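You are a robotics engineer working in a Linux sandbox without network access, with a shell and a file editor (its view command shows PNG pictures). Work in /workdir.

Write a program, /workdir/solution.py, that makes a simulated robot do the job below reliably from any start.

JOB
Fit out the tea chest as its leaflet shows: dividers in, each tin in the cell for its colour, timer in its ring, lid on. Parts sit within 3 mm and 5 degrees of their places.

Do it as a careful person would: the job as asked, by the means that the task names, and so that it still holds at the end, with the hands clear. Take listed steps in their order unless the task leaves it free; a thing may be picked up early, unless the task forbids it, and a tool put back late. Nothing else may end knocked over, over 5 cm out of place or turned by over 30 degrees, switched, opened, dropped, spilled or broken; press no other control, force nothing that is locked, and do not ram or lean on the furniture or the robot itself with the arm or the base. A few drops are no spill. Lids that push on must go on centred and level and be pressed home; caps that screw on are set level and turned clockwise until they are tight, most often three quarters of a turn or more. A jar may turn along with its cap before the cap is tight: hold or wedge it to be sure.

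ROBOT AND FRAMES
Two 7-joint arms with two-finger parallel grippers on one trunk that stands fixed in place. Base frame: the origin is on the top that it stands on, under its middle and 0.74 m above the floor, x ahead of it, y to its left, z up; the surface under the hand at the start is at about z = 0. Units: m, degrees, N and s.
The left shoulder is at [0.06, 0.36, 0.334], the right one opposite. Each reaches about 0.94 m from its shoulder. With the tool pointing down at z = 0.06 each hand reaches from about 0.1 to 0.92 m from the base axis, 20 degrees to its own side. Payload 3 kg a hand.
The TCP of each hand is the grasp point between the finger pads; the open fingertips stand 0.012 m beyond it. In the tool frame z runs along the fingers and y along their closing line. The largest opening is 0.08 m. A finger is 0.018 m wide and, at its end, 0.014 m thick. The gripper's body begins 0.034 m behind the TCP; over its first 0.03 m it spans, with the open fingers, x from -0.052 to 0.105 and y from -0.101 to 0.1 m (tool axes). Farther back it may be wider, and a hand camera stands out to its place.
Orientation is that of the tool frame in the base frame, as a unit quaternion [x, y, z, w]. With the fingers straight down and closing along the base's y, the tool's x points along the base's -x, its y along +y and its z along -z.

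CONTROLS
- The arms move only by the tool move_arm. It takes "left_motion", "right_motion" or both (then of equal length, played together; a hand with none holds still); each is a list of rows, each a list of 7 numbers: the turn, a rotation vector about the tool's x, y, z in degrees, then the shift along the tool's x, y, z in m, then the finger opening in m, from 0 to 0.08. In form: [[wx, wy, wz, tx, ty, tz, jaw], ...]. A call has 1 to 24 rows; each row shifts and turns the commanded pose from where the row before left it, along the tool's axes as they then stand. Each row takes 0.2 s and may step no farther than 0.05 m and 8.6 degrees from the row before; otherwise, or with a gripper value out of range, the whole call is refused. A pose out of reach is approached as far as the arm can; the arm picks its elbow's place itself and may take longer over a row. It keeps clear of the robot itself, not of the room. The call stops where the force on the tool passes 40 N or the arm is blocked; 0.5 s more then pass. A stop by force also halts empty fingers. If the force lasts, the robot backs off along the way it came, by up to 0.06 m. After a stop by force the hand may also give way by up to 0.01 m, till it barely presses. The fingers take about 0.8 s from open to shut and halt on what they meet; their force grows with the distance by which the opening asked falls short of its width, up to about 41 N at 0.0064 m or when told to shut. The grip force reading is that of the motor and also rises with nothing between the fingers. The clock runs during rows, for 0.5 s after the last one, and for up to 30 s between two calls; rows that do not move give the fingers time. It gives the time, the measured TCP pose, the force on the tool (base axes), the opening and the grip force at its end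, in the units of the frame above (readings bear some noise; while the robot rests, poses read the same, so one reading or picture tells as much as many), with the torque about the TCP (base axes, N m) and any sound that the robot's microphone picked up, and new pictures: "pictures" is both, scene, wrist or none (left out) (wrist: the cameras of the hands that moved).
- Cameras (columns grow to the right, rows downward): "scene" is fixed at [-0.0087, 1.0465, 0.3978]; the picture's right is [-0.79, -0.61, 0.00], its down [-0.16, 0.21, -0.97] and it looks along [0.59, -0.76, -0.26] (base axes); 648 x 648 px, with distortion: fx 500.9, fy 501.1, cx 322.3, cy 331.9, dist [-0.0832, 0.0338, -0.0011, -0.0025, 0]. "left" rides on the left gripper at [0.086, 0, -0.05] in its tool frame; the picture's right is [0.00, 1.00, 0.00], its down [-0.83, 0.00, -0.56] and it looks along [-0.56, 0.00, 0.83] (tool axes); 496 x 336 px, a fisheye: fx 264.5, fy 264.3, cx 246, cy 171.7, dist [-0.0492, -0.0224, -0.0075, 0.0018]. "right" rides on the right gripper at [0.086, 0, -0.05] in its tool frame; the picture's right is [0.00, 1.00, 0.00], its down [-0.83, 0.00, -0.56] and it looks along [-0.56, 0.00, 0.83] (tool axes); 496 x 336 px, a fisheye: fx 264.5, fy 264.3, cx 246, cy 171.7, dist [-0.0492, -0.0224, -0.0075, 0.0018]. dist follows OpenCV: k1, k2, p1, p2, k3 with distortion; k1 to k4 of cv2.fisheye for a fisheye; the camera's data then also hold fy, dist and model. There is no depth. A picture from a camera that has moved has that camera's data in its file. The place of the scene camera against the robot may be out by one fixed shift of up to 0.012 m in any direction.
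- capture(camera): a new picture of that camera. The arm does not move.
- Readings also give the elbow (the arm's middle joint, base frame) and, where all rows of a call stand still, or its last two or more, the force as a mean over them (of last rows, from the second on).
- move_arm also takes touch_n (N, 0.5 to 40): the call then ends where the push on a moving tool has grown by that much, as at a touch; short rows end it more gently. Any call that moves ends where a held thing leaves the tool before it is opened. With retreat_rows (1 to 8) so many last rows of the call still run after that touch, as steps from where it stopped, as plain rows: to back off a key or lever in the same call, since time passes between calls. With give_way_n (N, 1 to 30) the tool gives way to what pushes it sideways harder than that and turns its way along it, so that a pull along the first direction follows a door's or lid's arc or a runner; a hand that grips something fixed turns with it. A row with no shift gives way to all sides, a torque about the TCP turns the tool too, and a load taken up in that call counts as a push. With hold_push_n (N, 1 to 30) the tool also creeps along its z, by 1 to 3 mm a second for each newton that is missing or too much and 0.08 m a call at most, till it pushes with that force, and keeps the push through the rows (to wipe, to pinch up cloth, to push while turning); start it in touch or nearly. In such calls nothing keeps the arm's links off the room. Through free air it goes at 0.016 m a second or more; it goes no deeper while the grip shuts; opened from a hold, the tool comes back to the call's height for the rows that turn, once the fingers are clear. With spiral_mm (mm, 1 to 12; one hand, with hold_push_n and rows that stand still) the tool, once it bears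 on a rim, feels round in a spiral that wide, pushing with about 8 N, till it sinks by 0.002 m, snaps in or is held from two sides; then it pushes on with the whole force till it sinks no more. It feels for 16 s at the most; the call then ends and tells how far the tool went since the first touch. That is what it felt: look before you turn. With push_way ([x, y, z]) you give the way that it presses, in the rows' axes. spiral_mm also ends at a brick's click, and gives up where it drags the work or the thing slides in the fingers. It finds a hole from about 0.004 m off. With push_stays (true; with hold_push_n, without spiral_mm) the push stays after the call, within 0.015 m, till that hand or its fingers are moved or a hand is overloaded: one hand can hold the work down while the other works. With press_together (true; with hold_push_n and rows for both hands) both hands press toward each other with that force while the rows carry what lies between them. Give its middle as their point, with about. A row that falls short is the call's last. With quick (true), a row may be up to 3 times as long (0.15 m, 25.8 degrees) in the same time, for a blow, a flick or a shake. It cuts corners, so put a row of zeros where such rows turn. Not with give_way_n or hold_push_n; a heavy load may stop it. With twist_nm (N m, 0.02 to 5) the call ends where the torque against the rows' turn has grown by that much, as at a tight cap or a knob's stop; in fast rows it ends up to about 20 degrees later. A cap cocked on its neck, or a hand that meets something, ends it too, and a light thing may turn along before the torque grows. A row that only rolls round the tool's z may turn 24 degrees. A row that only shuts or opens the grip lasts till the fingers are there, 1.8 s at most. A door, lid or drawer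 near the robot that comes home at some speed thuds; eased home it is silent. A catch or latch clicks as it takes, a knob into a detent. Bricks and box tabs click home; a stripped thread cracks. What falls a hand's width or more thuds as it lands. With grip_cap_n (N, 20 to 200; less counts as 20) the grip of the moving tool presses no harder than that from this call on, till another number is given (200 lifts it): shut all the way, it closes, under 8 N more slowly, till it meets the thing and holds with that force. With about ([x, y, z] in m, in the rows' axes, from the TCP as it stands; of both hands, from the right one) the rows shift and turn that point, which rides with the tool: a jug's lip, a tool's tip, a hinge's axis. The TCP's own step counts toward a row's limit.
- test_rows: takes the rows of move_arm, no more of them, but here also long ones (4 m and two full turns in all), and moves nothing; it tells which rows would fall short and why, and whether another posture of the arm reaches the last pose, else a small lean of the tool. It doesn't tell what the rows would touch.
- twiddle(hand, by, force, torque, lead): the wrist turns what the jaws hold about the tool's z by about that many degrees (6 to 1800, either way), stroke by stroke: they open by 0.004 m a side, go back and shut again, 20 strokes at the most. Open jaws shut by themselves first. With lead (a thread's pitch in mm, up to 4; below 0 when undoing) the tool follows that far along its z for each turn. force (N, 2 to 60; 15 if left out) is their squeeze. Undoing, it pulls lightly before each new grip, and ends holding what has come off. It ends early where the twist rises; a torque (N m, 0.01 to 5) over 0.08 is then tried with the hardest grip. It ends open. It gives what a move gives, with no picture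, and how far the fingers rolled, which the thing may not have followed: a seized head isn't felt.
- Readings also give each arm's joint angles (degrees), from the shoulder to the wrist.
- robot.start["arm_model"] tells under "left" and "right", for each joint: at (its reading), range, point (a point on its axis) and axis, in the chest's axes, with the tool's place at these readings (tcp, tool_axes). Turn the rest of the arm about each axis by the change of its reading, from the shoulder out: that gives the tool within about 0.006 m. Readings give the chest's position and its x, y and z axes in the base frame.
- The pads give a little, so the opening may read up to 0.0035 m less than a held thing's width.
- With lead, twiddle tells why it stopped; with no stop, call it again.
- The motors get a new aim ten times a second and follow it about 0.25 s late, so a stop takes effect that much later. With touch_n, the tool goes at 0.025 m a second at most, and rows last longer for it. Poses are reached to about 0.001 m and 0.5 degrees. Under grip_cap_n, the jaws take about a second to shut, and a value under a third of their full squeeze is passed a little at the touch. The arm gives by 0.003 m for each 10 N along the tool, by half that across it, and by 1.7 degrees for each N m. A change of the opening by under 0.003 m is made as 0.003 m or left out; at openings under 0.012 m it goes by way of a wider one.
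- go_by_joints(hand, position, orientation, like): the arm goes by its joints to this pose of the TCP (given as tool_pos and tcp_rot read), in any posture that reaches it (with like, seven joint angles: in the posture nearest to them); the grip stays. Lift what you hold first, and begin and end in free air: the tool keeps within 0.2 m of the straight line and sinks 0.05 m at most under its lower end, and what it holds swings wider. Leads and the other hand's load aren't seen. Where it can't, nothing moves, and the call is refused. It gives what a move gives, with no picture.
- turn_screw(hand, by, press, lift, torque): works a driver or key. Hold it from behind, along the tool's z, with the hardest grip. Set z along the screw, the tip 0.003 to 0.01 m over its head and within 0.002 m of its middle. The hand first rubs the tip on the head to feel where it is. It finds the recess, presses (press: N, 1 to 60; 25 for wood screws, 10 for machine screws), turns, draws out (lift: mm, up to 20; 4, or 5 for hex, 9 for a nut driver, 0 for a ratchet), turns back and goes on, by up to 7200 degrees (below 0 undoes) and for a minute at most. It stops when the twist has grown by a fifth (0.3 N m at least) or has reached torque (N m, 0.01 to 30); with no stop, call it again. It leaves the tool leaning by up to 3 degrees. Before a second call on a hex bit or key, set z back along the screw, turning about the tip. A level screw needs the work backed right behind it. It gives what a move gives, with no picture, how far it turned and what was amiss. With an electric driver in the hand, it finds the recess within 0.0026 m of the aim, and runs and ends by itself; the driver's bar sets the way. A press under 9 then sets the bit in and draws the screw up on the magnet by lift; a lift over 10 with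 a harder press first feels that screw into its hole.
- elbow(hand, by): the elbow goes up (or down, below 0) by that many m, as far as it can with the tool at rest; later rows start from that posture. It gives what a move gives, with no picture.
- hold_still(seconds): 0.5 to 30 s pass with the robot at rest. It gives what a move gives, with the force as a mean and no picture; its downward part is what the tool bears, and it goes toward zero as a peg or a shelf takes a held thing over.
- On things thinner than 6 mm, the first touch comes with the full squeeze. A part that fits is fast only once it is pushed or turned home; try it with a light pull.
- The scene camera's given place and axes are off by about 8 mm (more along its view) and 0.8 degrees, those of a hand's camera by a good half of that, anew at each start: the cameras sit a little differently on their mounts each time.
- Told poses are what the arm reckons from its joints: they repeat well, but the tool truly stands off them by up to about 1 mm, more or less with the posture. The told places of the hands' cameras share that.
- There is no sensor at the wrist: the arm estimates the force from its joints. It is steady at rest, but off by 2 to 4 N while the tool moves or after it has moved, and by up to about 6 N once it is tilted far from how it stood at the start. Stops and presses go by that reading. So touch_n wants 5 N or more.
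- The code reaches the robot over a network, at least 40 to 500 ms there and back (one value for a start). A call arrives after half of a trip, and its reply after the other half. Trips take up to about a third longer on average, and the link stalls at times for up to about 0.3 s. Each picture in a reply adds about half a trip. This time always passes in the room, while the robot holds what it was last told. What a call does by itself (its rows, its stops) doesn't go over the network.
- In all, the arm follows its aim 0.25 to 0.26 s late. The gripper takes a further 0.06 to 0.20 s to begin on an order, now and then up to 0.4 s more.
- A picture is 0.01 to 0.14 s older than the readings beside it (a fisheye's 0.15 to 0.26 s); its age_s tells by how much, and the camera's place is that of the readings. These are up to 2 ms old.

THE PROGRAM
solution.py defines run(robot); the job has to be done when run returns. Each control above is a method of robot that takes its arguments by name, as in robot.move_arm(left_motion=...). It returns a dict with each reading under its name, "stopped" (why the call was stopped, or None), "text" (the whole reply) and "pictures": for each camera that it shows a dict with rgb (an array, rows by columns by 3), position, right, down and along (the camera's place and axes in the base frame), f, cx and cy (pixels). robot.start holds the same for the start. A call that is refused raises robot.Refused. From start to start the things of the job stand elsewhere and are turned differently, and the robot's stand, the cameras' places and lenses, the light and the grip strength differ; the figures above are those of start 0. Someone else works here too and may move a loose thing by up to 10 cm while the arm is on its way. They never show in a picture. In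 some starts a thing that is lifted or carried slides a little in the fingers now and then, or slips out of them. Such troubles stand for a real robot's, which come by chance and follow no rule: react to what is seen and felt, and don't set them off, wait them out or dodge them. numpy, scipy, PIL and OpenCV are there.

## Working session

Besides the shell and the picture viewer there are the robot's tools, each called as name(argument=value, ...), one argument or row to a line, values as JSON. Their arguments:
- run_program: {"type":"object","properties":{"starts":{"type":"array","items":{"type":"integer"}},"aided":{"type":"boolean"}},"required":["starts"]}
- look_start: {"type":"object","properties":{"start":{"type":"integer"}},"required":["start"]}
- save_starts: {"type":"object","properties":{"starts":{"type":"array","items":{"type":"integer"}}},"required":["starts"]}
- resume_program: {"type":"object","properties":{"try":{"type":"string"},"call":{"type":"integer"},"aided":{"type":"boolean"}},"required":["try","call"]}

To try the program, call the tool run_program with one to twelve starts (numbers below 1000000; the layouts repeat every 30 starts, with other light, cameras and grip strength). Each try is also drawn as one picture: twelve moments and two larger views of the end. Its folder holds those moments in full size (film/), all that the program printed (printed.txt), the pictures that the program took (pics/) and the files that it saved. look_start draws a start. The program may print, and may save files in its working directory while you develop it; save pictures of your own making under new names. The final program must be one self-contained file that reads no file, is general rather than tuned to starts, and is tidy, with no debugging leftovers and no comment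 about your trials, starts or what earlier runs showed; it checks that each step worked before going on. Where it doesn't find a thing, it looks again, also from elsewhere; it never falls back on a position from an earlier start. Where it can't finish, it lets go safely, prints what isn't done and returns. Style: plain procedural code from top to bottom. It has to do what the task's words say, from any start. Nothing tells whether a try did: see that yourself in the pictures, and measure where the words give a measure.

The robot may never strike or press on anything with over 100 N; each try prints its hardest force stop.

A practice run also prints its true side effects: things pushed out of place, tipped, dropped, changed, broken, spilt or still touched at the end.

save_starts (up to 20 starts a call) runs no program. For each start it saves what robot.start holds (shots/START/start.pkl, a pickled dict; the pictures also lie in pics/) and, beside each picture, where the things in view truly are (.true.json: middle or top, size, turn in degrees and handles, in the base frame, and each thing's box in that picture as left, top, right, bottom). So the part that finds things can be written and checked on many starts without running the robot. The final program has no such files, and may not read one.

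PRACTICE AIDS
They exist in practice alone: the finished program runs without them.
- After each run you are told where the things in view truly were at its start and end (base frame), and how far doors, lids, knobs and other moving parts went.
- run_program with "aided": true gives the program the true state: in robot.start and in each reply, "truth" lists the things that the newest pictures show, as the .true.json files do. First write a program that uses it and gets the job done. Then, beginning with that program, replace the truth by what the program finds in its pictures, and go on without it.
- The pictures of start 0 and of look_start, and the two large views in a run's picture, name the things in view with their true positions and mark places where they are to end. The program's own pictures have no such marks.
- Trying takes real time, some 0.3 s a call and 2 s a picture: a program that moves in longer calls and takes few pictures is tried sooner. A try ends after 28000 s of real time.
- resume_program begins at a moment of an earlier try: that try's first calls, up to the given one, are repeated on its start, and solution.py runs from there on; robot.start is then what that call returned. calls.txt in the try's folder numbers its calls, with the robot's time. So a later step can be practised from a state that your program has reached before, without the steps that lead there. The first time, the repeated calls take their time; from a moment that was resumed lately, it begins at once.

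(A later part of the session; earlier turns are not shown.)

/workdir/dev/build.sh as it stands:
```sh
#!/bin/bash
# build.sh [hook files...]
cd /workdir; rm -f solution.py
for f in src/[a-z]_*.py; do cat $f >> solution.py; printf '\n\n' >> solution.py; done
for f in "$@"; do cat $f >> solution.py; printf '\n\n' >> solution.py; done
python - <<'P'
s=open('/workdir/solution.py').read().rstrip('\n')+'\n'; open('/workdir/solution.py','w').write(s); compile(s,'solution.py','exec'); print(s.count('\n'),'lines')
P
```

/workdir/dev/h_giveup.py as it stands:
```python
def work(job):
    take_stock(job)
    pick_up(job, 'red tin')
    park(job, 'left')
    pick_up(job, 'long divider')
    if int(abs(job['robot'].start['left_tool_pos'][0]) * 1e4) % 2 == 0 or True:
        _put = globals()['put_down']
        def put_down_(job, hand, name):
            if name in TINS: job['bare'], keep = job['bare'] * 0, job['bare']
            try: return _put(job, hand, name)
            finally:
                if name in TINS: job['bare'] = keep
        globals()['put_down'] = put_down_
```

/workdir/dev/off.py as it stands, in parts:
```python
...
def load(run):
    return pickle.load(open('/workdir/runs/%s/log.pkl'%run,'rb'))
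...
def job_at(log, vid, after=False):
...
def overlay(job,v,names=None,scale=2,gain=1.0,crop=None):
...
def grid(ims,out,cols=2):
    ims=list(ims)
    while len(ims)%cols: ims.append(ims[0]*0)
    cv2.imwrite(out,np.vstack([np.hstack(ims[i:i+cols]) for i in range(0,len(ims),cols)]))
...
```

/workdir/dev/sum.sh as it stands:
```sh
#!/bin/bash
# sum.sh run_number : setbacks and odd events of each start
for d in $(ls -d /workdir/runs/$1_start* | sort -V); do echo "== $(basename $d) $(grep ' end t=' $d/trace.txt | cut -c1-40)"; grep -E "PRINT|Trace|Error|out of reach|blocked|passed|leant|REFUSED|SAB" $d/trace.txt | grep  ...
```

```bash
cd /workdir && cat src/h_work.py
```

```text
# ----------------------------------------------------------------- working

def push_clear(job, name):
    """Push a fallen part that lies too close to others a little way into the open, with the nearer hand that can."""
    for hand in sorted(HANDS, key=lambda each: -SIDE[each] * where(job, name)[1, 3]):
        park(job, OTHER[hand], away=True)
        park(job, hand)
        job['jaw'][hand] = 0.0
        for start, end in itertools.islice(pushes(job, hand, name), 40):
            if way_to(job, hand, shifted(start, z=0.06), [start, end]) and travel(job, hand, shifted(start, z=0.06)):
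                if not move(job, hand, [start, start, end], 0.004, touch_n=8):
                    note_bump(job, hand)
                rise(job, hand, 0.05)
                job['jaw'][hand] = 0.08
                return
        job['jaw'][hand] = 0.08


def note_bump(job, hand):
    """The fingertips have met something that is not among the things, such as a tray's rim: keep off that place."""
    tips = hand_model(job['reading'][hand + '_gripper_width'])[0:4:2]
    job['bumps'].append((tool_pose(job, hand) @ frame((0, 0, 0.022)), tips))


def pick_up(job, name):
    """Go down on a part, looking twice on the way whether it is still there, grip it and lift it."""
    grasp = plan_grasp(job, name)
    if not grasp:
        job['bumps'] = job['bumps'][-1:]
        if handled(job, name):
            push_clear(job, name)
        lose(job, name)
        raise Setback(f'there is no way to take hold of the {name}')
    hand, number, opening = grasp
    job['tried'].append((name, hand, number))
    job['jaw'][hand] = opening
    planned, grip = where(job, name), grips(name)[number][1]
    if not travel(job, hand, above(planned @ grip, 0.06)):
        raise Setback(f'the hand did not get to the {name}')
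    for height in (0.025, 0.0):
        share = follow(job, [photograph(job, hand)], name, {name: STANDING})
        if share < 0.5 or apart(planned, where(job, name))[0] > 0.008:
            lose(job, name)
            raise Setback(f'the {name} is not where it was')
        end = above(where(job, name) @ grip, height)
        if not move(job, hand, [end], 0.005, touch_n=9) and apart(end, tool_pose(job, hand))[0] > 0.0025:
            note_bump(job, hand)
            move(job, hand, [above(tool_pose(job, hand), 0.03)], 0.008)
            lose(job, name)
            raise Setback(f'the hand did not get down to the {name}')
    if 'divider' in name and girth(name, grip) > 0.01:
        # A divider that lies flat leaves only its thin edges to the fingertips, so they feel down to what it lies on.
        move(job, hand, [tool_pose(job, hand) @ frame((0, 0, 0.009))], 0.001, touch_n=6)
    if abs(set_jaw(job, hand, 0.0) - girth(name, grip)) > 0.003:
        set_jaw(job, hand, opening)
        rise(job, hand, 0.03)
        lose(job, name)
        raise Setback(f'the fingers missed the {name}')
    job['bumps'] = []
    note(job, name, where(job, name), hand)
    rise(job, hand, 0.025)


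def hand_over(job, hand, name):
    """Pass a part to the other hand. Tells whether there was a way to do so."""
    taker, thing = OTHER[hand], job['things'][name]
    follow(job, [photograph(job, hand)], name, {name: HELD})
    for place, grip in meetings(job, hand, name, inv(thing['pose'])):
        park(job, taker)
        opening = job['jaw'][taker] = girth(name, grip) + 0.018
        start = place @ grip @ frame((0, 0, -0.05))
        if (travel(job, hand, place @ inv(thing['pose']), 0.03) and travel(job, taker, start)
                and reachable(job, taker, [place @ grip])):
            break
    else:
        park(job, taker)
        return False
    follow(job, [photograph(job, taker), photograph(job, hand)], name, {name: spread(2, 2)})
    end = where(job, name) @ grip
    arrived = move(job, taker, [end @ frame((0, 0, -0.03)), end], 0.005, touch_n=9)
    if not arrived or abs(set_jaw(job, taker, 0.0) - girth(name, grip)) > 0.003:
        set_jaw(job, taker, opening)
        move(job, taker, [start], 0.01)
        raise Setback(f'the other hand missed the {name}')
    note(job, name, where(job, name), taker)
    set_jaw(job, hand, job['reading'][hand + '_gripper_width'] + 0.018)
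    move(job, hand, [tool_pose(job, hand) @ frame((0, 0, -0.06))], 0.01)
    return True


def put_down(job, hand, name):
    """Put a part on the bare table and let go of it."""
    grip = inv(job['things'][name]['pose'])
    setting = plan_setting(job, hand, name, grip, tool_pose(job, hand), spots(job, hand, name, grip))
    if not setting or not travel(job, hand, shifted(setting[0] @ grip, z=0.04), 0.03):
        park(job, hand)
        raise Setback(f'there is no way to a free place for the {name}')
    follow(job, [photograph(job, hand)], name, {name: HELD})
    end = setting[0] @ inv(job['things'][name]['pose'])
    move(job, hand, [shifted(end, z=0.02), shifted(end, z=-0.003)], 0.003, touch_n=7)
    note(job, name, where(job, name))
    set_jaw(job, hand, girth(name, grip) + 0.018)
    rise(job, hand, 0.04)


def rims(name):
    """The rims that a part passes: height over its seat, its axes along which it fits closely, how far to rock it."""
    if 'divider' in name:
        return [(0.0513, (1,), 0.0012), (0.044, (0,), 0.0018)] + [(0.025, (0, 1), 0.0012)] * ('short' in name)
    return [(0.0513, (), 0.0)] if name in TINS else [(0.013 if name == 'timer' else 0.0073, (0, 1), 0.0018)]


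def line_up(job, hand, name, seat):
    """Carry a part over its seat, see how it sits in the fingers and where the chest stands, and line it up."""
    def over_seat(height, turn=0):
        return shifted(where(job, 'chest') @ seat @ frame(yaw=turn), z=height) @ inv(thing['pose'])

    thing, high, entry = job['things'][name], 0.1 - seat[2, 3], rims(name)[0][0]
    showings = [over_seat(high)]
    if 'long' in name:
        # It is turned so as to show its face to the other hand.
        showings = [shifted(over_seat(high + up, turn * SIDE[hand]), x=-back)
                    for turn in (80, 55, -80) for back, up in ((0, 0), (0.07, 0), (0.07, 0.07))]
    if not any(travel(job, hand, pose, 0.03) for pose in showings):
        raise Setback(f'the {name} did not get over its seat')
    views = [photograph(job, hand)]
    if 'divider' in name or name == 'lid':
        # A hand's own camera sees a divider edge on and the lid from above, so the other hand looks from the side.
        views += watch(job, hand, name, views[0])
    track_chest(job, views)
    if follow(job, views, name, {name: HELD, 'chest': STANDING}) < 0.4:
        raise Setback(f'the {name} is not seen well in the fingers')
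    if not (travel(job, hand, over_seat(high), 0.02) and move(job, hand, [over_seat(entry + 0.012)], 0.005, touch_n=9)):
        raise Setback(f'the {name} did not get down to the chest')
    if name != 'lid':
        views = [photograph(job, hand)]
        track_chest(job, views)
        if name in TINS and follow(job, views, name, {name: HELD}) < 0.4:
            raise Setback(f'the {name} is not seen well in the fingers')
    move(job, hand, [over_seat(entry + 0.004)], 0.003, touch_n=9)
    settle(job, hand, over_seat(entry + 0.004), apply(thing['pose'], BULK[name][0]['corners']))


def height_over(job, name, seat):
    return (where(job, name) - where(job, 'chest') @ seat)[2, 3]


def feel_down(job, hand, end):
    """Go down till something bears up, and tell whether the tool got there.

    A stop after good headway may be no more than a rub at the side, so the tool then goes on.
    """
    height = np.inf
    while height - tool_pose(job, hand)[2, 3] > 0.004:
        height = tool_pose(job, hand)[2, 3]
        if move(job, hand, [end], 0.003, touch_n=9) or tool_pose(job, hand)[2, 3] < end[2, 3] + 0.002:
            return True
    return False


def lower(job, hand, name, seat, drop, attempt):
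    """Let a part down into its seat, rocking it to and fro at each close rim so that it finds the gap."""
    start, axes = tool_pose(job, hand), where(job, name)[:3, :3]
    seated = shifted(start, z=-height_over(job, name, seat))
    for rim, ways, stroke in rims(name):
        if ways:
            stroke *= 1 + 0.25 * (attempt % 4)
            rocking = []
            for beat in range(33):
                aside = stroke * np.sin(beat * np.pi / 4) * axes[:2, ways[beat // 8 % len(ways)]]
                rocking.append(shifted(seated, *aside, rim + (1 - beat / 8) * MM))
            if not (feel_down(job, hand, rocking[0]) and move(job, hand, rocking, 0.003, touch_n=25)):
                break
    else:
        feel_down(job, hand, shifted(seated, z=drop))
    if name == 'lid':
        move(job, hand, [shifted(seated, z=-0.004)], 0.0005, touch_n=18)
    if height_over(job, name, seat) > (0.002 if name == 'lid' else drop + 0.005):
        move(job, hand, [shifted(start, z=0.01)], 0.005)
        raise Setback(f'the {name} did not go down')


def check(job, hand, name):
    """See that a part sits in its seat: by one look, or by three when in doubt.

    The lid always gets three, and the timer must still stand beside it.
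    """
    middle = apply(where(job, 'chest'), np.array([0.03, 0, 0.05]))
    if name != 'lid' and travel(job, hand, viewpoint(middle, 0.22, -40 * SIDE[hand], 18)):
        views = [photograph(job, hand)]
        if follow(job, views, 'chest', {'chest': STANDING}) >= 0.55 and sits(job, views, name):
            return
    views = look_over(job, hand, middle, 0.24)
    track_chest(job, views)
    if not sits(job, views, name):
        lose(job, name)
        raise Setback(f'the {name} does not sit in its seat')
    if name == 'lid' and not sits(job, views, 'timer'):
        lose(job, 'timer')
        job['to do'].append('timer')


def set_in(job, name, attempt):
    """Bring a held part to its seat and let go of it; where this grip has no way there, change it.

    Gives the hand that set it in.
    """
    for _ in range(3):
        hand, grip = job['things'][name]['on'], inv(job['things'][name]['pose'])
        park(job, OTHER[hand], away=True)
        setting = plan_setting(job, hand, name, grip, tool_pose(job, hand), seats(job, name))
        if setting or not hand_over(job, hand, name):
            break
    if not setting:
        if 'divider' not in name:
            put_down(job, job['things'][name]['on'], name)
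        raise Setback(f'there is no way to the seat of the {name} with this grip')
    seat, drop = inv(where(job, 'chest')) @ setting[0], setting[1]
    line_up(job, hand, name, seat)
    lower(job, hand, name, seat, drop, attempt)
    note(job, name, where(job, 'chest') @ seat, 'chest')
    set_jaw(job, hand, girth(name, grip) + 0.008)
    rise(job, hand, 0.03)
    return hand


def fit_in(job, name, attempt):
    """Take a step up from how things stand, and see it through; every third attempt begins with another grip."""
    take_stock(job)
    holder = job['things'][name]['on']
    if holder in HANDS and attempt % 3 == 2 and 'divider' not in name and not hand_over(job, holder, name):
        put_down(job, holder, name)
    if job['things'][name]['on'] is None:
        pick_up(job, name)
    if job['things'][name]['on'] in HANDS:
        hand = set_in(job, name, attempt)
    else:
        hand = 'left' if name in TINS else 'right'
        park(job, OTHER[hand], away=True)
    job['jaw'][hand] = 0.08
    check(job, hand, name)


def work(job):
    """Go through the steps, till one does not succeed within its attempts and its time."""
    attempt, begun = 0, job['reading']['time']
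    while job['to do'] and attempt < 14 and job['reading']['time'] < begun + 1500:
        name = job['to do'][0]
        try:
            fit_in(job, name, attempt)
            job['to do'].remove(name)
            attempt, begun = 0, job['reading']['time']
        except (Setback, job['robot'].Refused) as setback:
            print(f'{name}: {setback}')
            attempt += 1


def let_go(job, hand, name):
    """Put a held part on the bare table or, failing that, on whatever bears it up under the parked hand."""
    with contextlib.suppress(Setback):
        put_down(job, hand, name)
    if load_of(job, hand):
        here = tool_pose(job, hand)
        if not feel_down(job, hand, shifted(here, z=-lowest(here, load_of(job, hand)) - 0.008)):
            note(job, name, where(job, name))
            set_jaw(job, hand, job['reading'][hand + '_gripper_width'] + 0.018)
            rise(job, hand, 0.05)


def run(robot):
    job = {
        'robot': robot,
        'reading': robot.start,                         # the newest readings
        'to do': list(STEPS),
        'things': {},                                   # each known thing's pose, and what it rides on
        'leads': {},                                    # where to begin looking for a thing that is lost
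        'tried': [],                                    # the grasps tried so far
        'bumps': [],                                    # where the fingers met something unseen
        'bare': np.zeros(TABLE.shape[:2]),              # how surely each place of the table is bare
        'jaw': dict.fromkeys(HANDS, 0.08),              # the openings asked for
        'ready': [],                                    # the hands whose cameras are set up
        'balance': {},                                  # each camera's colour gains
        'mount': dict.fromkeys(HANDS, np.eye(4)),       # how each camera sits off its told place
        'slack': dict.fromkeys(HANDS, spread(2, 0.3)),  # and how far that may still be out
    }
    for hand in HANDS:
        raised = shifted(tool_pose(job, hand), z=max(0, 0.35 - tool_pose(job, hand)[2, 3]))
        move(job, hand, [raised, hand_frame((0.38, raised[1, 3], 0.35), 0)])
        park(job, hand)
    work(job)
    for name, hand in [(name, thing['on']) for name, thing in job['things'].items() if thing['on'] in HANDS]:
        with contextlib.suppress(Setback, robot.Refused):
            let_go(job, hand, name)
    for hand in HANDS:
        with contextlib.suppress(Setback, robot.Refused):
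            park(job, hand)
    print('Not done: ' + ', '.join(job['to do']) if job['to do'] else 'The chest is fitted out.')
```

```bash
cd /workdir && rm -rf dev/src_029 && cp -r src dev/src_029 && dev/build.sh dev/hook_log.py dev/h_giveup.py
```

```text
1734 lines
```

run_program(
  starts=[100,101],
  aided=true,
)

```text
start 100: the program ran to its end; ended at 282 s after 129 calls; force stops 0; side effects: none; picture: runs/029_start100/film.png
truly, at the start (base frame, m): tea chest middle [0.316, 0.142, 0.031], turned -91.0 degrees; long divider middle [0.23, -0.239, 0.029], turned -73.0 degrees; short divider middle [0.265, -0.185, 0.029], turned 17.0 degrees; short divider middle [0.313, -0.17, 0.029], turned 17.0 degrees; red tea tin middle [0.379, 0.54, 0.041], turned -21.0 degrees; green tea tin middle [0.289, 0.503, 0.041], turned -156.0 degrees; blue tea tin middle [0.475, 0.441, 0.045], turned 155.0 degrees; yellow tea tin middle [0.207, 0.508, 0.045], turned -47.0 degrees; black tea tin middle [0.407, 0.424, 0.041], turned 105.0 degrees; orange tea tin middle [0.262, 0.385, 0.041], turned -78.0 degrees; sand timer middle [0.322, -0.293, 0.039], turned -73.0 degrees; tea chest lid middle [0.424, -0.169, 0.034], turned -73.0 degrees; tea chest leaflet middle [0.563, 0.133, 0.133], turned -85.0 degrees; parts tray middle [0.345, 0.465, 0.007], turned -78.0 degrees; filter hopper middle [0.93, 0.14, 0.313], turned 40.0 degrees; filter jug lid middle [0.93, 0.14, 0.393], turned 40.0 degrees
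truly, at the end (base frame, m): tea chest middle [0.316, 0.142, 0.031], turned -91.0 degrees; long divider middle [0.166, -0.014, 0.025], turned -60.0 degrees; short divider middle [0.265, -0.185, 0.029], turned 17.0 degrees; short divider middle [0.313, -0.17, 0.029], turned 17.0 degrees; red tea tin middle [0.538, 0.338, 0.042], turned -160.0 degrees; green tea tin middle [0.289, 0.503, 0.041], turned -156.0 degrees; blue tea tin middle [0.475, 0.441, 0.045], turned 155.0 degrees; yellow tea tin middle [0.207, 0.508, 0.045], turned -47.0 degrees; black tea tin middle [0.407, 0.424, 0.041], turned 105.0 degrees; orange tea tin middle [0.262, 0.385, 0.041], turned -78.0 degrees; sand timer middle [0.322, -0.293, 0.039], turned -73.0 degrees; tea chest lid middle [0.424, -0.169, 0.034], turned -73.0 degrees
0 setbacks; ['Not done: long divider, first short divider, second short divider, red tin, green tin, blue tin, yellow tin, black tin, orange tin, timer, lid']

start 101: the program ran to its end; ended at 265 s after 135 calls; force stops 0; side effects: none; picture: runs/029_start101/film.png
truly, at the start (base frame, m): tea chest middle [0.295, 0.15, 0.031], turned -90.0 degrees; long divider middle [0.218, -0.206, 0.029], turned -76.0 degrees; short divider middle [0.257, -0.153, 0.029], turned 14.0 degrees; short divider middle [0.305, -0.141, 0.029], turned 14.0 degrees; red tea tin middle [0.436, 0.557, 0.041], turned 28.0 degrees; green tea tin middle [0.304, 0.513, 0.041], turned -99.0 degrees; blue tea tin middle [0.445, 0.425, 0.041], turned -78.0 degrees; yellow tea tin middle [0.22, 0.45, 0.041], turned -97.0 degrees; black tea tin middle [0.371, 0.44, 0.041], turned 78.0 degrees; orange tea tin middle [0.261, 0.385, 0.041], turned -78.0 degrees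; sand timer middle [0.308, -0.264, 0.039], turned -76.0 degrees; tea chest lid middle [0.416, -0.146, 0.034], turned -76.0 degrees; tea chest leaflet middle [0.57, 0.149, 0.133], turned -88.0 degrees; parts tray middle [0.344, 0.466, 0.007], turned -78.0 degrees; filter jug lid middle [0.93, 0.14, 0.393], turned 40.0 degrees; filter hopper middle [0.93, 0.14, 0.313], turned 40.0 degrees
truly, at the end (base frame, m): tea chest middle [0.295, 0.15, 0.031], turned -90.0 degrees; long divider middle [0.441, -0.36, 0.009], turned -125.0 degrees; short divider middle [0.256, -0.153, 0.029], turned 14.0 degrees; short divider middle [0.305, -0.141, 0.029], turned 14.0 degrees; red tea tin middle [0.54, 0.347, 0.037], turned -66.0 degrees; green tea tin middle [0.303, 0.514, 0.041], turned -99.0 degrees; blue tea tin middle [0.444, 0.427, 0.041], turned -77.0 degrees; yellow tea tin middle [0.22, 0.451, 0.041], turned -96.0 degrees; black tea tin middle [0.37, 0.441, 0.041], turned 78.0 degrees; orange tea tin middle [0.261, 0.386, 0.041], turned -77.0 degrees; sand timer middle [0.308, -0.264, 0.039], turned -76.0 degrees; tea chest lid middle [0.416, -0.146, 0.034], turned -76.0 degrees
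0 setbacks; ['Not done: long divider, first short divider, second short divider, red tin, green tin, blue tin, yellow tin, black tin, orange tin, timer, lid']
```

```bash
cd /workdir && N=12 dev/sum.sh 029; dev/build.sh dev/hook_log.py dev/h_sab2.py
```

```text
== 029_start100 129 end t=282 real 429
129 PRINT Not done: long divider, first short divider, second short divider, red tin, green tin, blue tin, yel
== 029_start101 135 end t=265 real 411
135 PRINT Not done: long divider, first short divider, second short divider, red tin, green tin, blue tin, yel
1749 lines
```

run_program(
  starts=[92,98,102,103],
  aided=true,
)

```text
start 92: the program ran to its end; ended at 794 s after 381 calls; force stops 1, the hardest at 40 N; side effects: none; picture: runs/030_start92/film.png
truly, at the start (base frame, m): tea chest middle [0.338, -0.039, 0.031], turned -87.0 degrees; long divider middle [0.232, -0.408, 0.029], turned -78.0 degrees; short divider middle [0.272, -0.356, 0.029], turned 12.0 degrees; short divider middle [0.321, -0.346, 0.029], turned 12.0 degrees; red tea tin middle [0.426, 0.318, 0.041], turned -78.0 degrees; green tea tin middle [0.32, 0.347, 0.041], turned -161.0 degrees; blue tea tin middle [0.446, 0.224, 0.041], turned -78.0 degrees; yellow tea tin middle [0.253, 0.306, 0.041], turned 10.0 degrees; black tea tin middle [0.369, 0.174, 0.041], turned -58.0 degrees; orange tea tin middle [0.262, 0.185, 0.041], turned -78.0 degrees; sand timer middle [0.32, -0.469, 0.039], turned -78.0 degrees; tea chest lid middle [0.431, -0.355, 0.034], turned -78.0 degrees; tea chest leaflet middle [0.596, -0.066, 0.133], turned -90.0 degrees; parts tray middle [0.345, 0.265, 0.007], turned -78.0 degrees; instant coffee jar lid middle [0.92, 0.22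, 0.256], turned 180.0 degrees; parts tray middle [0.357, -0.381, 0.01], turned -78.0 degrees
truly, at the end (base frame, m): tea chest middle [0.338, -0.039, 0.031], turned -87.0 degrees; long divider middle [0.336, -0.015, 0.035], turned 93.0 degrees; short divider middle [0.272, -0.356, 0.029], turned 12.0 degrees; short divider middle [0.321, -0.346, 0.029], turned 12.0 degrees; red tea tin middle [0.426, 0.318, 0.041], turned -78.0 degrees; green tea tin middle [0.32, 0.347, 0.041], turned -161.0 degrees; blue tea tin middle [0.446, 0.224, 0.041], turned -78.0 degrees; yellow tea tin middle [0.253, 0.306, 0.041], turned 10.0 degrees; black tea tin middle [0.369, 0.174, 0.041], turned -58.0 degrees; orange tea tin middle [0.262, 0.185, 0.041], turned -78.0 degrees; sand timer middle [0.319, -0.469, 0.039], turned -78.0 degrees; tea chest lid middle [0.41, -0.385, 0.034], turned -77.0 degrees
14 setbacks; ['Not done: first short divider, second short divider, red tin, green tin, blue tin, yellow tin, black tin, orange tin, timer, lid']

start 98: the program ran to its end; ended at 2419 s after 988 calls; force stops 0; side effects: none; picture: runs/030_start98/film.png
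truly, at the start (base frame, m): tea chest middle [0.363, 0.05, 0.031], turned -87.0 degrees; long divider middle [0.223, -0.31, 0.029], turned -77.0 degrees; short divider middle [0.262, -0.258, 0.029], turned 13.0 degrees; short divider middle [0.311, -0.248, 0.029], turned 13.0 degrees; red tea tin middle [0.445, 0.441, 0.041], turned 13.0 degrees; green tea tin middle [0.323, 0.421, 0.041], turned 163.0 degrees; blue tea tin middle [0.446, 0.324, 0.041], turned -78.0 degrees; yellow tea tin middle [0.232, 0.396, 0.041], turned -87.0 degrees; black tea tin middle [0.354, 0.305, 0.041], turned -78.0 degrees; orange tea tin middle [0.262, 0.285, 0.041], turned -78.0 degrees; sand timer middle [0.311, -0.371, 0.039], turned -77.0 degrees; tea chest lid middle [0.422, -0.256, 0.034], turned -77.0 degrees; tea chest leaflet middle [0.585, 0.035, 0.133], turned -89.0 degrees; parts tray middle [0.345, 0.365, 0.007], turned -78.0 degrees; filter hopper middle [0.93, 0.04, 0.313], turned 40.0 degrees; parts tray middle [0.347, -0.283, 0.01], turned -77.0 degrees
truly, at the end (base frame, m): tea chest middle [0.363, 0.05, 0.031], turned -87.0 degrees; sand timer middle [0.368, -0.051, 0.045], turned 162.0 degrees; tea chest lid middle [0.363, 0.073, 0.084], turned -87.0 degrees
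8 setbacks; ['The chest is fitted out.']

start 102: the program ran to its end; ended at 1993 s after 4168 calls; force stops 0; side effects: none; picture: runs/030_start102/film.png
truly, at the start (base frame, m): tea chest middle [0.341, 0.15, 0.031], turned -81.0 degrees; short divider middle [0.302, -0.142, 0.029], turned 12.0 degrees; red tea tin middle [0.426, 0.518, 0.041], turned -78.0 degrees; green tea tin middle [0.334, 0.498, 0.041], turned -78.0 degrees; blue tea tin middle [0.446, 0.424, 0.041], turned -78.0 degrees; yellow tea tin middle [0.209, 0.505, 0.045], turned -136.0 degrees; black tea tin middle [0.354, 0.405, 0.041], turned -78.0 degrees; orange tea tin middle [0.262, 0.385, 0.041], turned -78.0 degrees; sand timer middle [0.325, -0.299, 0.039], turned 19.0 degrees; tea chest lid middle [0.412, -0.152, 0.034], turned -78.0 degrees; tea chest leaflet middle [0.58, 0.135, 0.133], turned -90.0 degrees; filter hopper middle [0.93, 0.14, 0.313], turned 40.0 degrees; filter jug lid middle [0.93, 0.14, 0.393], turned 40.0 degrees; parts tray middle [0.345, 0.465, 0.007], turned -78.0 degrees; water filter jug middle [0.946, 0.154, 0.225], turned 40.0 degrees; coffee bean jar lid middle [0.92, 0.3, 0.256], turned 180.0 degrees
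truly, at the end (base frame, m): tea chest middle [0.341, 0.15, 0.031], turned -81.0 degrees; long divider middle [0.337, 0.174, 0.035], turned -80.0 degrees; short divider middle [0.342, 0.144, 0.035], turned 99.0 degrees; short divider middle [0.332, 0.203, 0.035], turned 100.0 degrees; red tea tin middle [0.356, 0.237, 0.047], turned -170.0 degrees; green tea tin middle [0.195, 0.323, 0.036], turned 180.0 degrees; blue tea tin middle [0.446, 0.424, 0.041], turned -78.0 degrees; yellow tea tin middle [0.21, 0.508, 0.045], turned -136.0 degrees; black tea tin middle [0.354, 0.405, 0.041], turned -78.0 degrees; orange tea tin middle [0.261, 0.388, 0.041], turned -83.0 degrees; sand timer middle [0.325, -0.299, 0.039], turned 19.0 degrees; tea chest lid middle [0.413, -0.152, 0.034], turned -78.0 degrees
14 setbacks; ['Not done: green tin, blue tin, yellow tin, black tin, orange tin, timer, lid']

start 103: the program ran to its end; ended at 1314 s after 791 calls; force stops 0; side effects: none; picture: runs/030_start103/film.png
truly, at the start (base frame, m): tea chest middle [0.295, -0.05, 0.031], turned -90.0 degrees; long divider middle [0.228, -0.423, 0.029], turned -76.0 degrees; short divider middle [0.266, -0.371, 0.029], turned 14.0 degrees; short divider middle [0.315, -0.358, 0.029], turned 14.0 degrees; red tea tin middle [0.432, 0.328, 0.041], turned -77.0 degrees; green tea tin middle [0.341, 0.306, 0.041], turned -77.0 degrees; blue tea tin middle [0.455, 0.235, 0.041], turned -77.0 degrees; yellow tea tin middle [0.233, 0.32, 0.041], turned -154.0 degrees; black tea tin middle [0.376, 0.201, 0.041], turned -84.0 degrees; orange tea tin middle [0.272, 0.191, 0.041], turned -77.0 degrees; sand timer middle [0.318, -0.481, 0.039], turned -76.0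 degrees; tea chest lid middle [0.425, -0.364, 0.034], turned -76.0 degrees; tea chest leaflet middle [0.581, -0.07, 0.133], turned -88.0 degrees; parts tray middle [0.353, 0.273, 0.007], turned -77.0 degrees; instant coffee jar lid middle [0.92, 0.22, 0.256], turned 180.0 degrees; filter jug lid middle [0.93, -0.06, 0.393], turned 40.0 degrees
truly, at the end (base frame, m): tea chest middle [0.295, -0.05, 0.031], turned -90.0 degrees; long divider middle [0.295, -0.026, 0.035], turned 90.0 degrees; short divider middle [0.295, -0.056, 0.035], turned 90.0 degrees; short divider middle [0.294, 0.004, 0.035], turned 90.0 degrees; red tea tin middle [0.326, 0.034, 0.047], turned -180.0 degrees; green tea tin middle [0.324, -0.026, 0.047], turned -180.0 degrees; blue tea tin middle [0.325, -0.086, 0.047], turned -180.0 degrees; yellow tea tin middle [0.265, 0.035, 0.047], turned 89.0 degrees; black tea tin middle [0.265, -0.025, 0.047], turned 0.0 degrees; orange tea tin middle [0.265, -0.087, 0.047], turned -90.0 degrees; sand timer middle [0.551, -0.342, 0.013], turned -30.0 degrees; tea chest lid middle [0.421, -0.362, 0.034], turned -76.0 degrees
18 setbacks; ['Not done: timer, lid']
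```

```bash
cd /workdir && N=14 dev/sum.sh 030; echo; sed -n 1,200p runs/030_start92/trace.txt | cut -c1-150 | sed -n 20,110p
```

```text
== 030_start92 381  end t=794 real 1052
129  !! right  the force on the tool passed its limit at 40 N (the reading  [-1.4, 0.3, 0.1] [0.325, -0.3731, 
130  PRINT first short divider: the hand did not get down to the first short divider
148  PRINT first short divider: the first short divider is not where it was
381  PRINT Not done: first short divider, second short divider, red tin, green tin, blue tin, yellow tin, blac
== 030_start98 988  end t=2419 real 4956
274  SAB green tin 21 25 (38.2 27.5 133.0 | 92.2 3.5 -31.5)
274  PRINT green tin: dropped on purpose
334  SAB blue tin 19 25 (95.3 41.5 130.0 | -5.2 -28.6 12.9)
334  PRINT blue tin: dropped on purpose
501  SAB timer 16 27 (192.0 -14.1 99.0 | 160.2 0.2 -0.2)
501  PRINT timer: dropped on purpose
537  PRINT timer: the timer is not where it was
586  !! right None {'right hand out of reach, approached as far as the arm can': "row 23 (row 23: the arm woul
586  PRINT timer: the timer did not get over its seat
607  PRINT timer: there is no way to the seat of the timer with this grip
725  SAB lid 17 23 (-0.1 1.0 100.2 | -179.9 -0.1 0.3)
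725  PRINT lid: dropped on purpose
871  PRINT lid: the lid is not to be found
== 030_start102 4168  end t=1993 real 4680
262  PRINT green tin: the green tin is not where it was
285  SAB green tin 17 27 (-74.1 11.5 130.6 | 131.8 21.4 20.5)
285  PRINT green tin: dropped on purpose
532  !! right None {'right hand out of reach, approached as far as the arm can': "row 6 (row 6: the arm would 
533  PRINT green tin: the hand did not get down to the green tin
873  PRINT green tin: there is no way to take hold of the green tin
2225  !! right None {'right hand out of reach, approached as far as the arm can': "row 5 (row 5: the arm would
2226  PRINT green tin: the hand did not get down to the green tin
2530  PRINT green tin: there is no way to take hold of the green tin
4168  PRINT Not done: green tin, blue tin, yellow tin, black tin, orange tin, timer, lid
== 030_start103 791  end t=1313 real 1926
265  SAB green tin 16 26 (-57.3 37.0 133.0 | 34.6 -28.1 -15.5)
265  PRINT green tin: dropped on purpose
379  PRINT black tin: the black tin is not where it was
405  SAB black tin 6 23 (-219.9 112.3 134.2 | 168.4 -10.0 -30.9)
405  PRINT black tin: dropped on purpose
535  PRINT orange tin: the orange tin slipped out of the fingers
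600  SAB timer 8 26 (361.1 67.5 99.1 | 115.5 0.0 0.2)
600  PRINT timer: dropped on purpose
676  PRINT timer: the hand did not get down to the timer
754  PRINT timer: there is no way to a free place for the timer
791  PRINT Not done: timer, lid

 38  agreement [35] green tin fill 0.95 spill 0.04
 38  agreement [38] green tin fill 0.87 spill 0.03
 38  search [32, 35, 38] green tin 0.90 (321.1 346.8 3.7 | 18.1 0.0 -0.1)
 38  agreement [32] blue tin fill 0.74 spill 0.03
 38  agreement [35] blue tin fill 0.79 spill 0.02
 38  agreement [38] blue tin fill 0.88 spill 0.02
 38  search [32, 35, 38] blue tin 0.98 (446.1 225.2 3.9 | 14.7 0.0 1.0)
 38  agreement [32] yellow tin fill 0.95 spill 0.05
 38  agreement [35] yellow tin fill 0.87 spill 0.03
 38  agreement [38] yellow tin fill 0.90 spill 0.05
 38  search [32, 35, 38] yellow tin 0.93 (254.0 304.8 3.3 | 10.4 -0.7 -1.0)
 38  agreement [32] black tin fill 0.48 spill 0.06
 38  agreement [35] black tin fill 0.71 spill 0.08
 38  agreement [38] black tin fill 0.73 spill 0.13
 38  search [32, 35, 38] black tin 0.92 (370.3 174.2 3.7 | 33.3 0.2 -0.0)
 38  agreement [32] orange tin fill 0.77 spill 0.02
 38  agreement [35] orange tin fill 0.80 spill 0.01
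 38  agreement [38] orange tin fill 0.91 spill 0.02
 38  search [32, 35, 38] orange tin 0.94 (263.1 185.8 3.7 | 12.8 -0.3 1.4)
 42  joints left took 3.0 s [-140.0, -11.8, -4.8, 130.6, -1.1, 61.2, -59.2]
 43  joints right took 3.3 s [-59.4, -12.0, -0.5, 131.0, -0.3, 60.8, -60.0]
 50  travel FAILED right (445.8 106.8 334.3 | -150.0 -56.0 180.0)
 65  calibrate [47, 53, 56, 59, 62, 65] 2300 0.83 mount(3.5 1.6 1.1 | 0.2 -0.2 -0.4)
 65  fit [47, 53, 56, 59, 62, 65] leaflet 0.64 d(0.8 -2.3 0.4 | -0.4 -0.1 -0.1)
 75  agreement [69] lid fill 0.76 spill 0.02
 75  agreement [72] lid fill 0.86 spill 0.03
 75  agreement [75] lid fill 0.61 spill 0.03
 75  search [69, 72, 75] lid 0.79 (429.7 -355.7 3.5 | 102.1 -0.1 -0.1)
 75  agreement [69] long divider fill 0.32 spill 0.91
 75  agreement [72] long divider fill 0.91 spill 0.16
 75  agreement [75] long divider fill 0.81 spill 0.22
 75  search [69, 72, 75] long divider 0.72 (230.7 -408.5 3.6 | 102.0 0.1 0.0)
 75  agreement [69] first short divider fill 0.79 spill 0.14
 75  agreement [72] first short divider fill 0.91 spill 0.19
 75  agreement [75] first short divider fill 0.87 spill 0.15
 75  search [69, 72, 75] first short divider 0.94 (319.5 -346.7 2.7 | 102.0 0.0 -0.0)
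 75  agreement [69] second short divider fill 0.71 spill 0.40
 75  agreement [72] second short divider fill 0.92 spill 0.18
 75  agreement [75] second short divider fill 0.88 spill 0.24
 75  search [69, 72, 75] second short divider 0.87 (270.7 -356.9 3.2 | 101.9 -0.0 0.0)
 75  agreement [69] timer fill 0.65 spill 0.08
 75  agreement [72] timer fill 0.58 spill 0.01
 75  agreement [75] timer fill 0.66 spill 0.02
 75  search [69, 72, 75] timer 0.84 (318.2 -469.1 2.9 | 0.2 0.0 0.0)
 75  - pick_up
 79  plan_grasp right #71 cramp 0 s78 [-78.  32.  -0.] open 0.022
 82  fit [82] long divider 0.78 d(2.0 -0.6 0.1 | 0.1 0.0 -0.1)
 84  fit [84] long divider 0.82 d(1.4 0.2 0.2 | -0.0 0.0 -0.0)
 86  set_jaw 0.0032
 88  - line_up
 93  joints left took 3.5 s [-59.2, -11.7, -0.8, 130.5, 0.0, 61.4, -59.9]
 99  joints left took 3.3 s [-140.5, -12.1, -4.3, 131.0, -1.0, 60.8, -59.3]
 99  watch 96 (-0.6 -0.3 0.3 | 0.1 -0.1 0.0)
 99  fit [92, 96] chest 0.90 d(-0.5 0.1 -0.4 | 0.1 0.0 0.0)
 99  fit [92, 96] long divider 0.86 d(-2.2 0.7 -0.5 | 0.1 0.1 0.4)
103  fit [103] chest 0.95 d(0.2 0.3 0.2 | -0.0 0.0 0.0)
106  settle (-0.0 0.3 66.2 | 0.1 -0.2 0.2)
106  - lower
113  lower (0.3 0.1 21.7 | 0.1 -0.2 0.2) F [-0.3, 1.9, -0.3]
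115  - check
118  fit [118] chest 0.89 d(0.4 -0.3 0.1 | -0.1 -0.0 -0.1)
118  fit [118] long divider 0.93 d(-0.0 -0.2 -0.1 | -0.1 0.0 0.7)
118 > first short divider 0 t=251 real 394
118  - pick_up
123  plan_grasp right #7 cramp 9 s27 [-78.  32.   0.] open 0.022
126  fit [126] first short divider 0.96 d(0.2 -0.0 0.0 | -0.0 0.0 -0.0)
128  fit [128] first short divider 0.90 d(-0.1 -0.3 0.0 | 0.1 0.0 -0.0)
129  !! right  the force on the tool passed its limit at 40 N (the reading  [-1.4, 0.3, 0.1] [0.325, -0.3731, 0.0571] 0.0223
129  move short right by (3.3 -0.4 -5.4 | -0.1 0.2 0.2) 
129  note_bump (325.0 -373.1 57.1 | 102.2 -32.1 -179.9)
130  PRINT first short divider: the hand did not get down to the first short divider
130 > first short divider 1 t=271 real 417
139  fit [133, 136, 139] lid 0.15 d(3.9 10.1 -0.2 | -1.7 -0.1 0.0)
139  REFIT [133, 136, 139] lid 0.44 d(-28.6 4.7 0.5 | 2.6 0.2 -0.1)
139  fit [133, 136, 139] second short divider 0.90 d(0.1 0.0 0.4 | 0.0 0.0 0.0)
139  fit [133, 136, 139] timer 0.91 d(-0.1 -0.1 0.1 | 0.0 -0.0 0.0)
139  agreement [133] lid fill 0.62 spill 0.03
139  agreement [136] lid fill 0.84 spill 0.06
139  agreement [139] lid fill 0.68 spill 0.03
139  search [133, 136, 139] lid 0.69 (408.7 -385.7 3.3 | 102.3 0.1 0.3)
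139  agreement [133] first short divider fill 0.81 spill 0.15
139  agreement [136] first short divider fill 0.77 spill 0.10
139  agreement [139] first short divider fill 0.88 spill 0.10
139  search [133, 136, 139] first short divider 0.90 (319.5 -346.9 3.0 | 102.1 0.0 -0.1)
139  - pick_up
142  joints right took 2.4 s [-58.5, -11.8, -1.4, 130.7, -0.5, 61.1, -59.7]
144  plan_grasp right #60 cramp 0 s54 [102.  54.  -0.] open 0.022
148  fit [148] first short divider 0.40 d(0.3 -0.8 -0.1 | -0.3 -0.0 0.0)
148  PRINT first short divider: the first short divider is not where it was
148 > first short divider 2 t=307 real 463
158  fit [152, 155, 158] lid 0.69 d(-0.1 0.0 -0.0 | -0.0 0.0 0.1)
```

```bash
cd /workdir && sed -n 111,175p runs/030_start92/trace.txt | grep -v agreement | cut -c1-150; ls runs/030_start92/pics | sed -n 15,40p | tr '\n' ' '; cat dev/zoom.py | head -40
```

```text
158  fit [152, 155, 158] second short divider 0.91 d(-0.0 0.1 0.0 | 0.1 0.0 0.0)
158  fit [152, 155, 158] timer 0.96 d(0.0 -0.2 0.0 | -0.0 -0.0 0.0)
158  search [152, 155, 158] first short divider 0.91 (319.5 -346.8 2.7 | 102.1 0.1 -0.1)
158  - pick_up
161  joints right took 3.1 s [-58.3, -11.8, -1.6, 130.6, -0.5, 61.2, -59.6]
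163  plan_grasp right #58 cramp 15 s54 [102.  46.  -0.] open 0.022
167  fit [167] first short divider 0.34 d(-0.7 -0.8 -0.0 | -0.1 -0.0 0.0)
167  REFIT [167] first short divider 0.52 d(2.1 9.3 0.0 | 0.3 0.0 -0.0)
167  PRINT first short divider: the first short divider is not where it was
167 > first short divider 3 t=347 real 512
177  fit [171, 174, 177] lid 0.63 d(0.3 0.2 -0.2 | 0.1 -0.0 0.1)
177  fit [171, 174, 177] second short divider 0.92 d(0.2 0.0 -0.3 | -0.0 -0.0 0.0)
177  fit [171, 174, 177] timer 0.93 d(-0.1 0.0 -0.2 | 0.1 0.0 0.0)
177  search [171, 174, 177] first short divider 0.84 (319.5 -346.3 2.5 | 102.1 0.0 -0.1)
177  - pick_up
180  joints right took 2.7 s [-58.4, -12.0, -1.5, 130.8, -0.5, 61.0, -59.5]
182  plan_grasp right #62 cramp 0 s54 [102.  62.  -0.] open 0.022
186  fit [186] first short divider 0.41 d(-1.3 -1.0 0.0 | -0.1 -0.0 0.0)
186  PRINT first short divider: the first short divider is not where it was
186 > first short divider 4 t=385 real 559
196  fit [190, 193, 196] lid 0.70 d(-0.1 -0.3 0.2 | -0.2 0.0 0.1)
196  fit [190, 193, 196] second short divider 0.90 d(-0.1 -0.0 0.2 | 0.0 -0.0 0.0)
196  fit [190, 193, 196] timer 0.93 d(0.1 0.1 0.1 | -0.1 -0.0 0.0)
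196  search [190, 193, 196] first short divider 0.85 (319.4 -346.7 2.8 | 102.2 0.0 0.0)
196  - pick_up
199  joints right took 2.9 s [-58.4, -11.9, -1.6, 130.9, -0.3, 60.8, -59.8]
201  plan_grasp right #56 cramp 28 s54 [102.  39.   0.] open 0.022
205  fit [205] first short divider 0.37 d(-0.4 -0.7 -0.0 | -0.3 -0.0 0.0)
205  REFIT [205] first short divider 0.52 d(1.9 8.9 -0.0 | 0.9 0.0 -0.0)
205  PRINT first short divider: the first short divider is not where it was
205 > first short divider 5 t=426 real 610
215  fit [209, 212, 215] lid 0.64 d(0.1 0.3 0.0 | 0.2 0.0 0.1)
215  fit [209, 212, 215] second short divider 0.91 d(-0.3 -0.0 0.1 | -0.0 -0.0 -0.1)
215  fit [209, 212, 215] timer 0.89 d(-0.1 0.1 0.0 | 0.1 -0.0 0.0)
215  search [209, 212, 215] first short divider 0.82 (319.6 -347.0 2.9 | 102.0 0.0 -0.1)
215  - pick_up
218  joints right took 2.8 s [-58.5, -11.9, -1.5, 130.8, -0.3, 61.0, -59.9]
220  plan_grasp right #60 cramp 0 s54 [102.  54.  -0.] open 0.022
224  fit [224] first short divider 0.34 d(-0.6 -0.7 -0.0 | -0.2 -0.0 0.0)
224  PRINT first short divider: the first short divider is not where it was
224 > first short divider 6 t=465 real 659
234  fit [228, 231, 234] lid 0.69 d(-0.2 -0.1 -0.0 | -0.1 0.0 0.1)
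234  fit [228, 231, 234] second short divider 0.89 d(0.1 0.1 -0.1 | 0.0 -0.0 -0.0)
234  fit [228, 231, 234] timer 0.89 d(0.0 -0.1 -0.0 | -0.1 -0.0 0.0)
234  search [228, 231, 234] first short divider 0.90 (319.3 -346.7 2.8 | 102.1 0.0 -0.1)
234  - pick_up
237  joints right took 3.0 s [-58.2, -11.9, -1.7, 130.8, -0.3, 61.1, -59.9]
239  plan_grasp right #54 cramp 40 s54 [102.  32.  -0.] open 0.022
243  fit [243] first short divider 0.37 d(-0.3 -0.9 0.0 | -0.1 0.0 0.0)
243  REFIT [243] first short divider 0.49 d(1.8 9.2 -0.0 | 0.5 -0.0 -0.0)
032_left.json 032_left.png 036_left.json 036_left.png 042_left.json 042_left.png 046_left.json 046_left.png 050_left.json 050_left.png 063_right.json 063_right.png 070_right.json 070_right.png 073_right.json 073_right.png 077_right.json 077_right.png 080_right.json 080_right.png 084_right.json 084_right.png 089_right.json 089_right.png 092_right.json 092_right.png from off import *
# zoom.py scale crop cols run:id,name ...
ims=[]; logs={}
for a in sys.argv[4:]:
    run,rest=a.split(':'); vid,*names=rest.split(','); names=[n.replace('_',' ') for n in names]
    if run not in logs: logs[run]=load(run)
    log=logs[run]; job,v=job_at(log,int(vid))
    for f in log:
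        if f[0]=='fit' and int(vid) in [i for i,_ in f[1]] and names[0] in f[4] and names[0] in f[2]:
            job['things'],job['mount']=f[2],f[3]; v['sway']=dict(f[1])[int(vid)]
    ims.append(overlay(job,v,names,float(sys.argv[1]),crop=int(sys.argv[2])))
grid(ims,'/workdir/v/o.png',int(sys.argv[3]))
```

```bash
cd /workdir/dev && cat off.py | head -60 && python zoom.py 2 200 3 030_start92:128,first_short_divider,lid 030_start92:148,first_short_divider,lid 030_start92:167,first_short_divider,lid
```

```text
"""offline helpers: load solution modules (no hooks) and logs"""
import pickle, glob, sys, copy, time
import numpy as np
src=''.join(open(f).read()+'\n\n' for f in sorted(glob.glob('/workdir/src/[a-z]_*.py')))
exec(compile(src,'SRC','exec'),globals())
open('/tmp/SRC.py','w').write(src)
def fmt(T):
    e = Rotation.from_matrix(T[:3,:3]).as_euler('ZYX', degrees=True)
    return '(%.1f %.1f %.1f | %.1f %.1f %.1f)' % (*(T[:3,3]*1000), *e)
def load(run):
    return pickle.load(open('/workdir/runs/%s/log.pkl'%run,'rb'))
def fat(v,job=None):
    v=dict(v); v['rgb']=v['rgb'].astype(np.float32); v['angles']=np.linspace(0,1.3,600)
    v['hands']={h:hand_model(v['widths'][h]) for h in HANDS}
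    if job is not None:
        if v.get('balanced'): job['balance'][v['hand']]=np.float32([1,1,1])
        develop(job,v)
    return v
def views_of(log):
    return {e[1]['id']:e for e in log if e[0]=='view'}
def job_at(log, vid, after=False):
    e=views_of(log)[vid]; things,mount=e[2],e[3]; v=fat(e[1])
    if after:
        for f in log:
            if f[0]=='fit' and vid in [i for i,_ in f[1]]:
                things,mount=f[2],f[3]; v['sway']=dict(f[1])[vid]; break
    job={'leads':{},'things':copy.deepcopy(things),'mount':dict(mount),'balance':{},'slack':dict.fromkeys(HANDS,spread(0.15,0.015))}
    if not v.get('balanced'):
        first=[e[1] for e in log if e[0]=='view' and e[1]['hand']==v['hand']][0]; fat(first,job)
    sway=v['sway']; v=fat(e[1],job); v['sway']=sway
    return job, v
def overlay(job,v,names=None,scale=2,gain=1.0,crop=None):
    im=np.clip(v['rgb'][...,::-1]*gain,0,255).astype(np.uint8); im=cv2.resize(im,None,fx=scale,fy=scale,interpolation=cv2.INTER_CUBIC)
    for k,n in enumerate(names if names is not None else job['things']):
        try: e=outline(job,v,n)
        except Exception as x: print(n,x); continue
        if not len(e['pixels']): continue
        o,st=measure(v,e,2); good=(np.abs(o)<0.8)&(st>0.1)
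        for p,g in zip(e['pixels'],good): cv2.circle(im,tuple(np.round((p+0.5)*scale-0.5).astype(int).tolist()),1,[(255,255,0),(0,255,0),(0,255,255),(255,255,255)][k%4] if g else (255,0,255),-1 if scale>1.6 else 1)
    if crop:
        c=(project(v,(inv(camera_pose(job,v))@where(job,names[0],v)@[0,0,0.035,1])[:3])*scale).astype(int)
        im=cv2.getRectSubPix(im,(crop,crop),(float(c[0]),float(c[1])))
    im=np.ascontiguousarray(im[::-1,::-1]); cv2.putText(im,str(v.get('id','')),(5,15),0,0.5,(0,255,255),1)
    return im
def grid(ims,out,cols=2):
    ims=list(ims)
    while len(ims)%cols: ims.append(ims[0]*0)
    cv2.imwrite(out,np.vstack([np.hstack(ims[i:i+cols]) for i in range(0,len(ims),cols)]))
if __name__=='__main__':
    # off.py run:id[,names] ...
    ims=[]; logs={}
    for a in sys.argv[1:]:
        run,rest=a.split(':'); vid,*names=rest.split(',')
        log=logs.setdefault(run,None) or load(run); logs[run]=log
        job,v=job_at(log,int(vid),True)
        ims.append(overlay(job,v,[n.replace('_',' ') for n in names],1.3))
    grid(ims,'/workdir/v/o.png',2)
```

View /workdir/v/o.png

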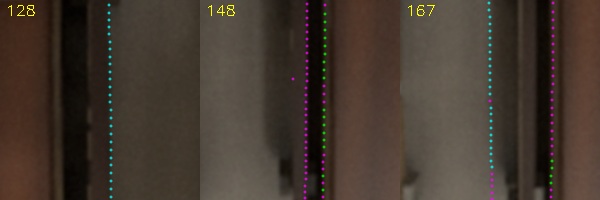

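```bash
cd /workdir/dev && python - <<'P'
from off import *
log=load('030_start92'); ims=[]
for vid in (126,128,148,186):
    job,v=job_at(log,vid,True)
    ims.append(overlay(job,v,['first short divider','lid'],1.3,1.5))
grid(ims,'/workdir/v/o.png',2)
P
```

```text
(no output)
```

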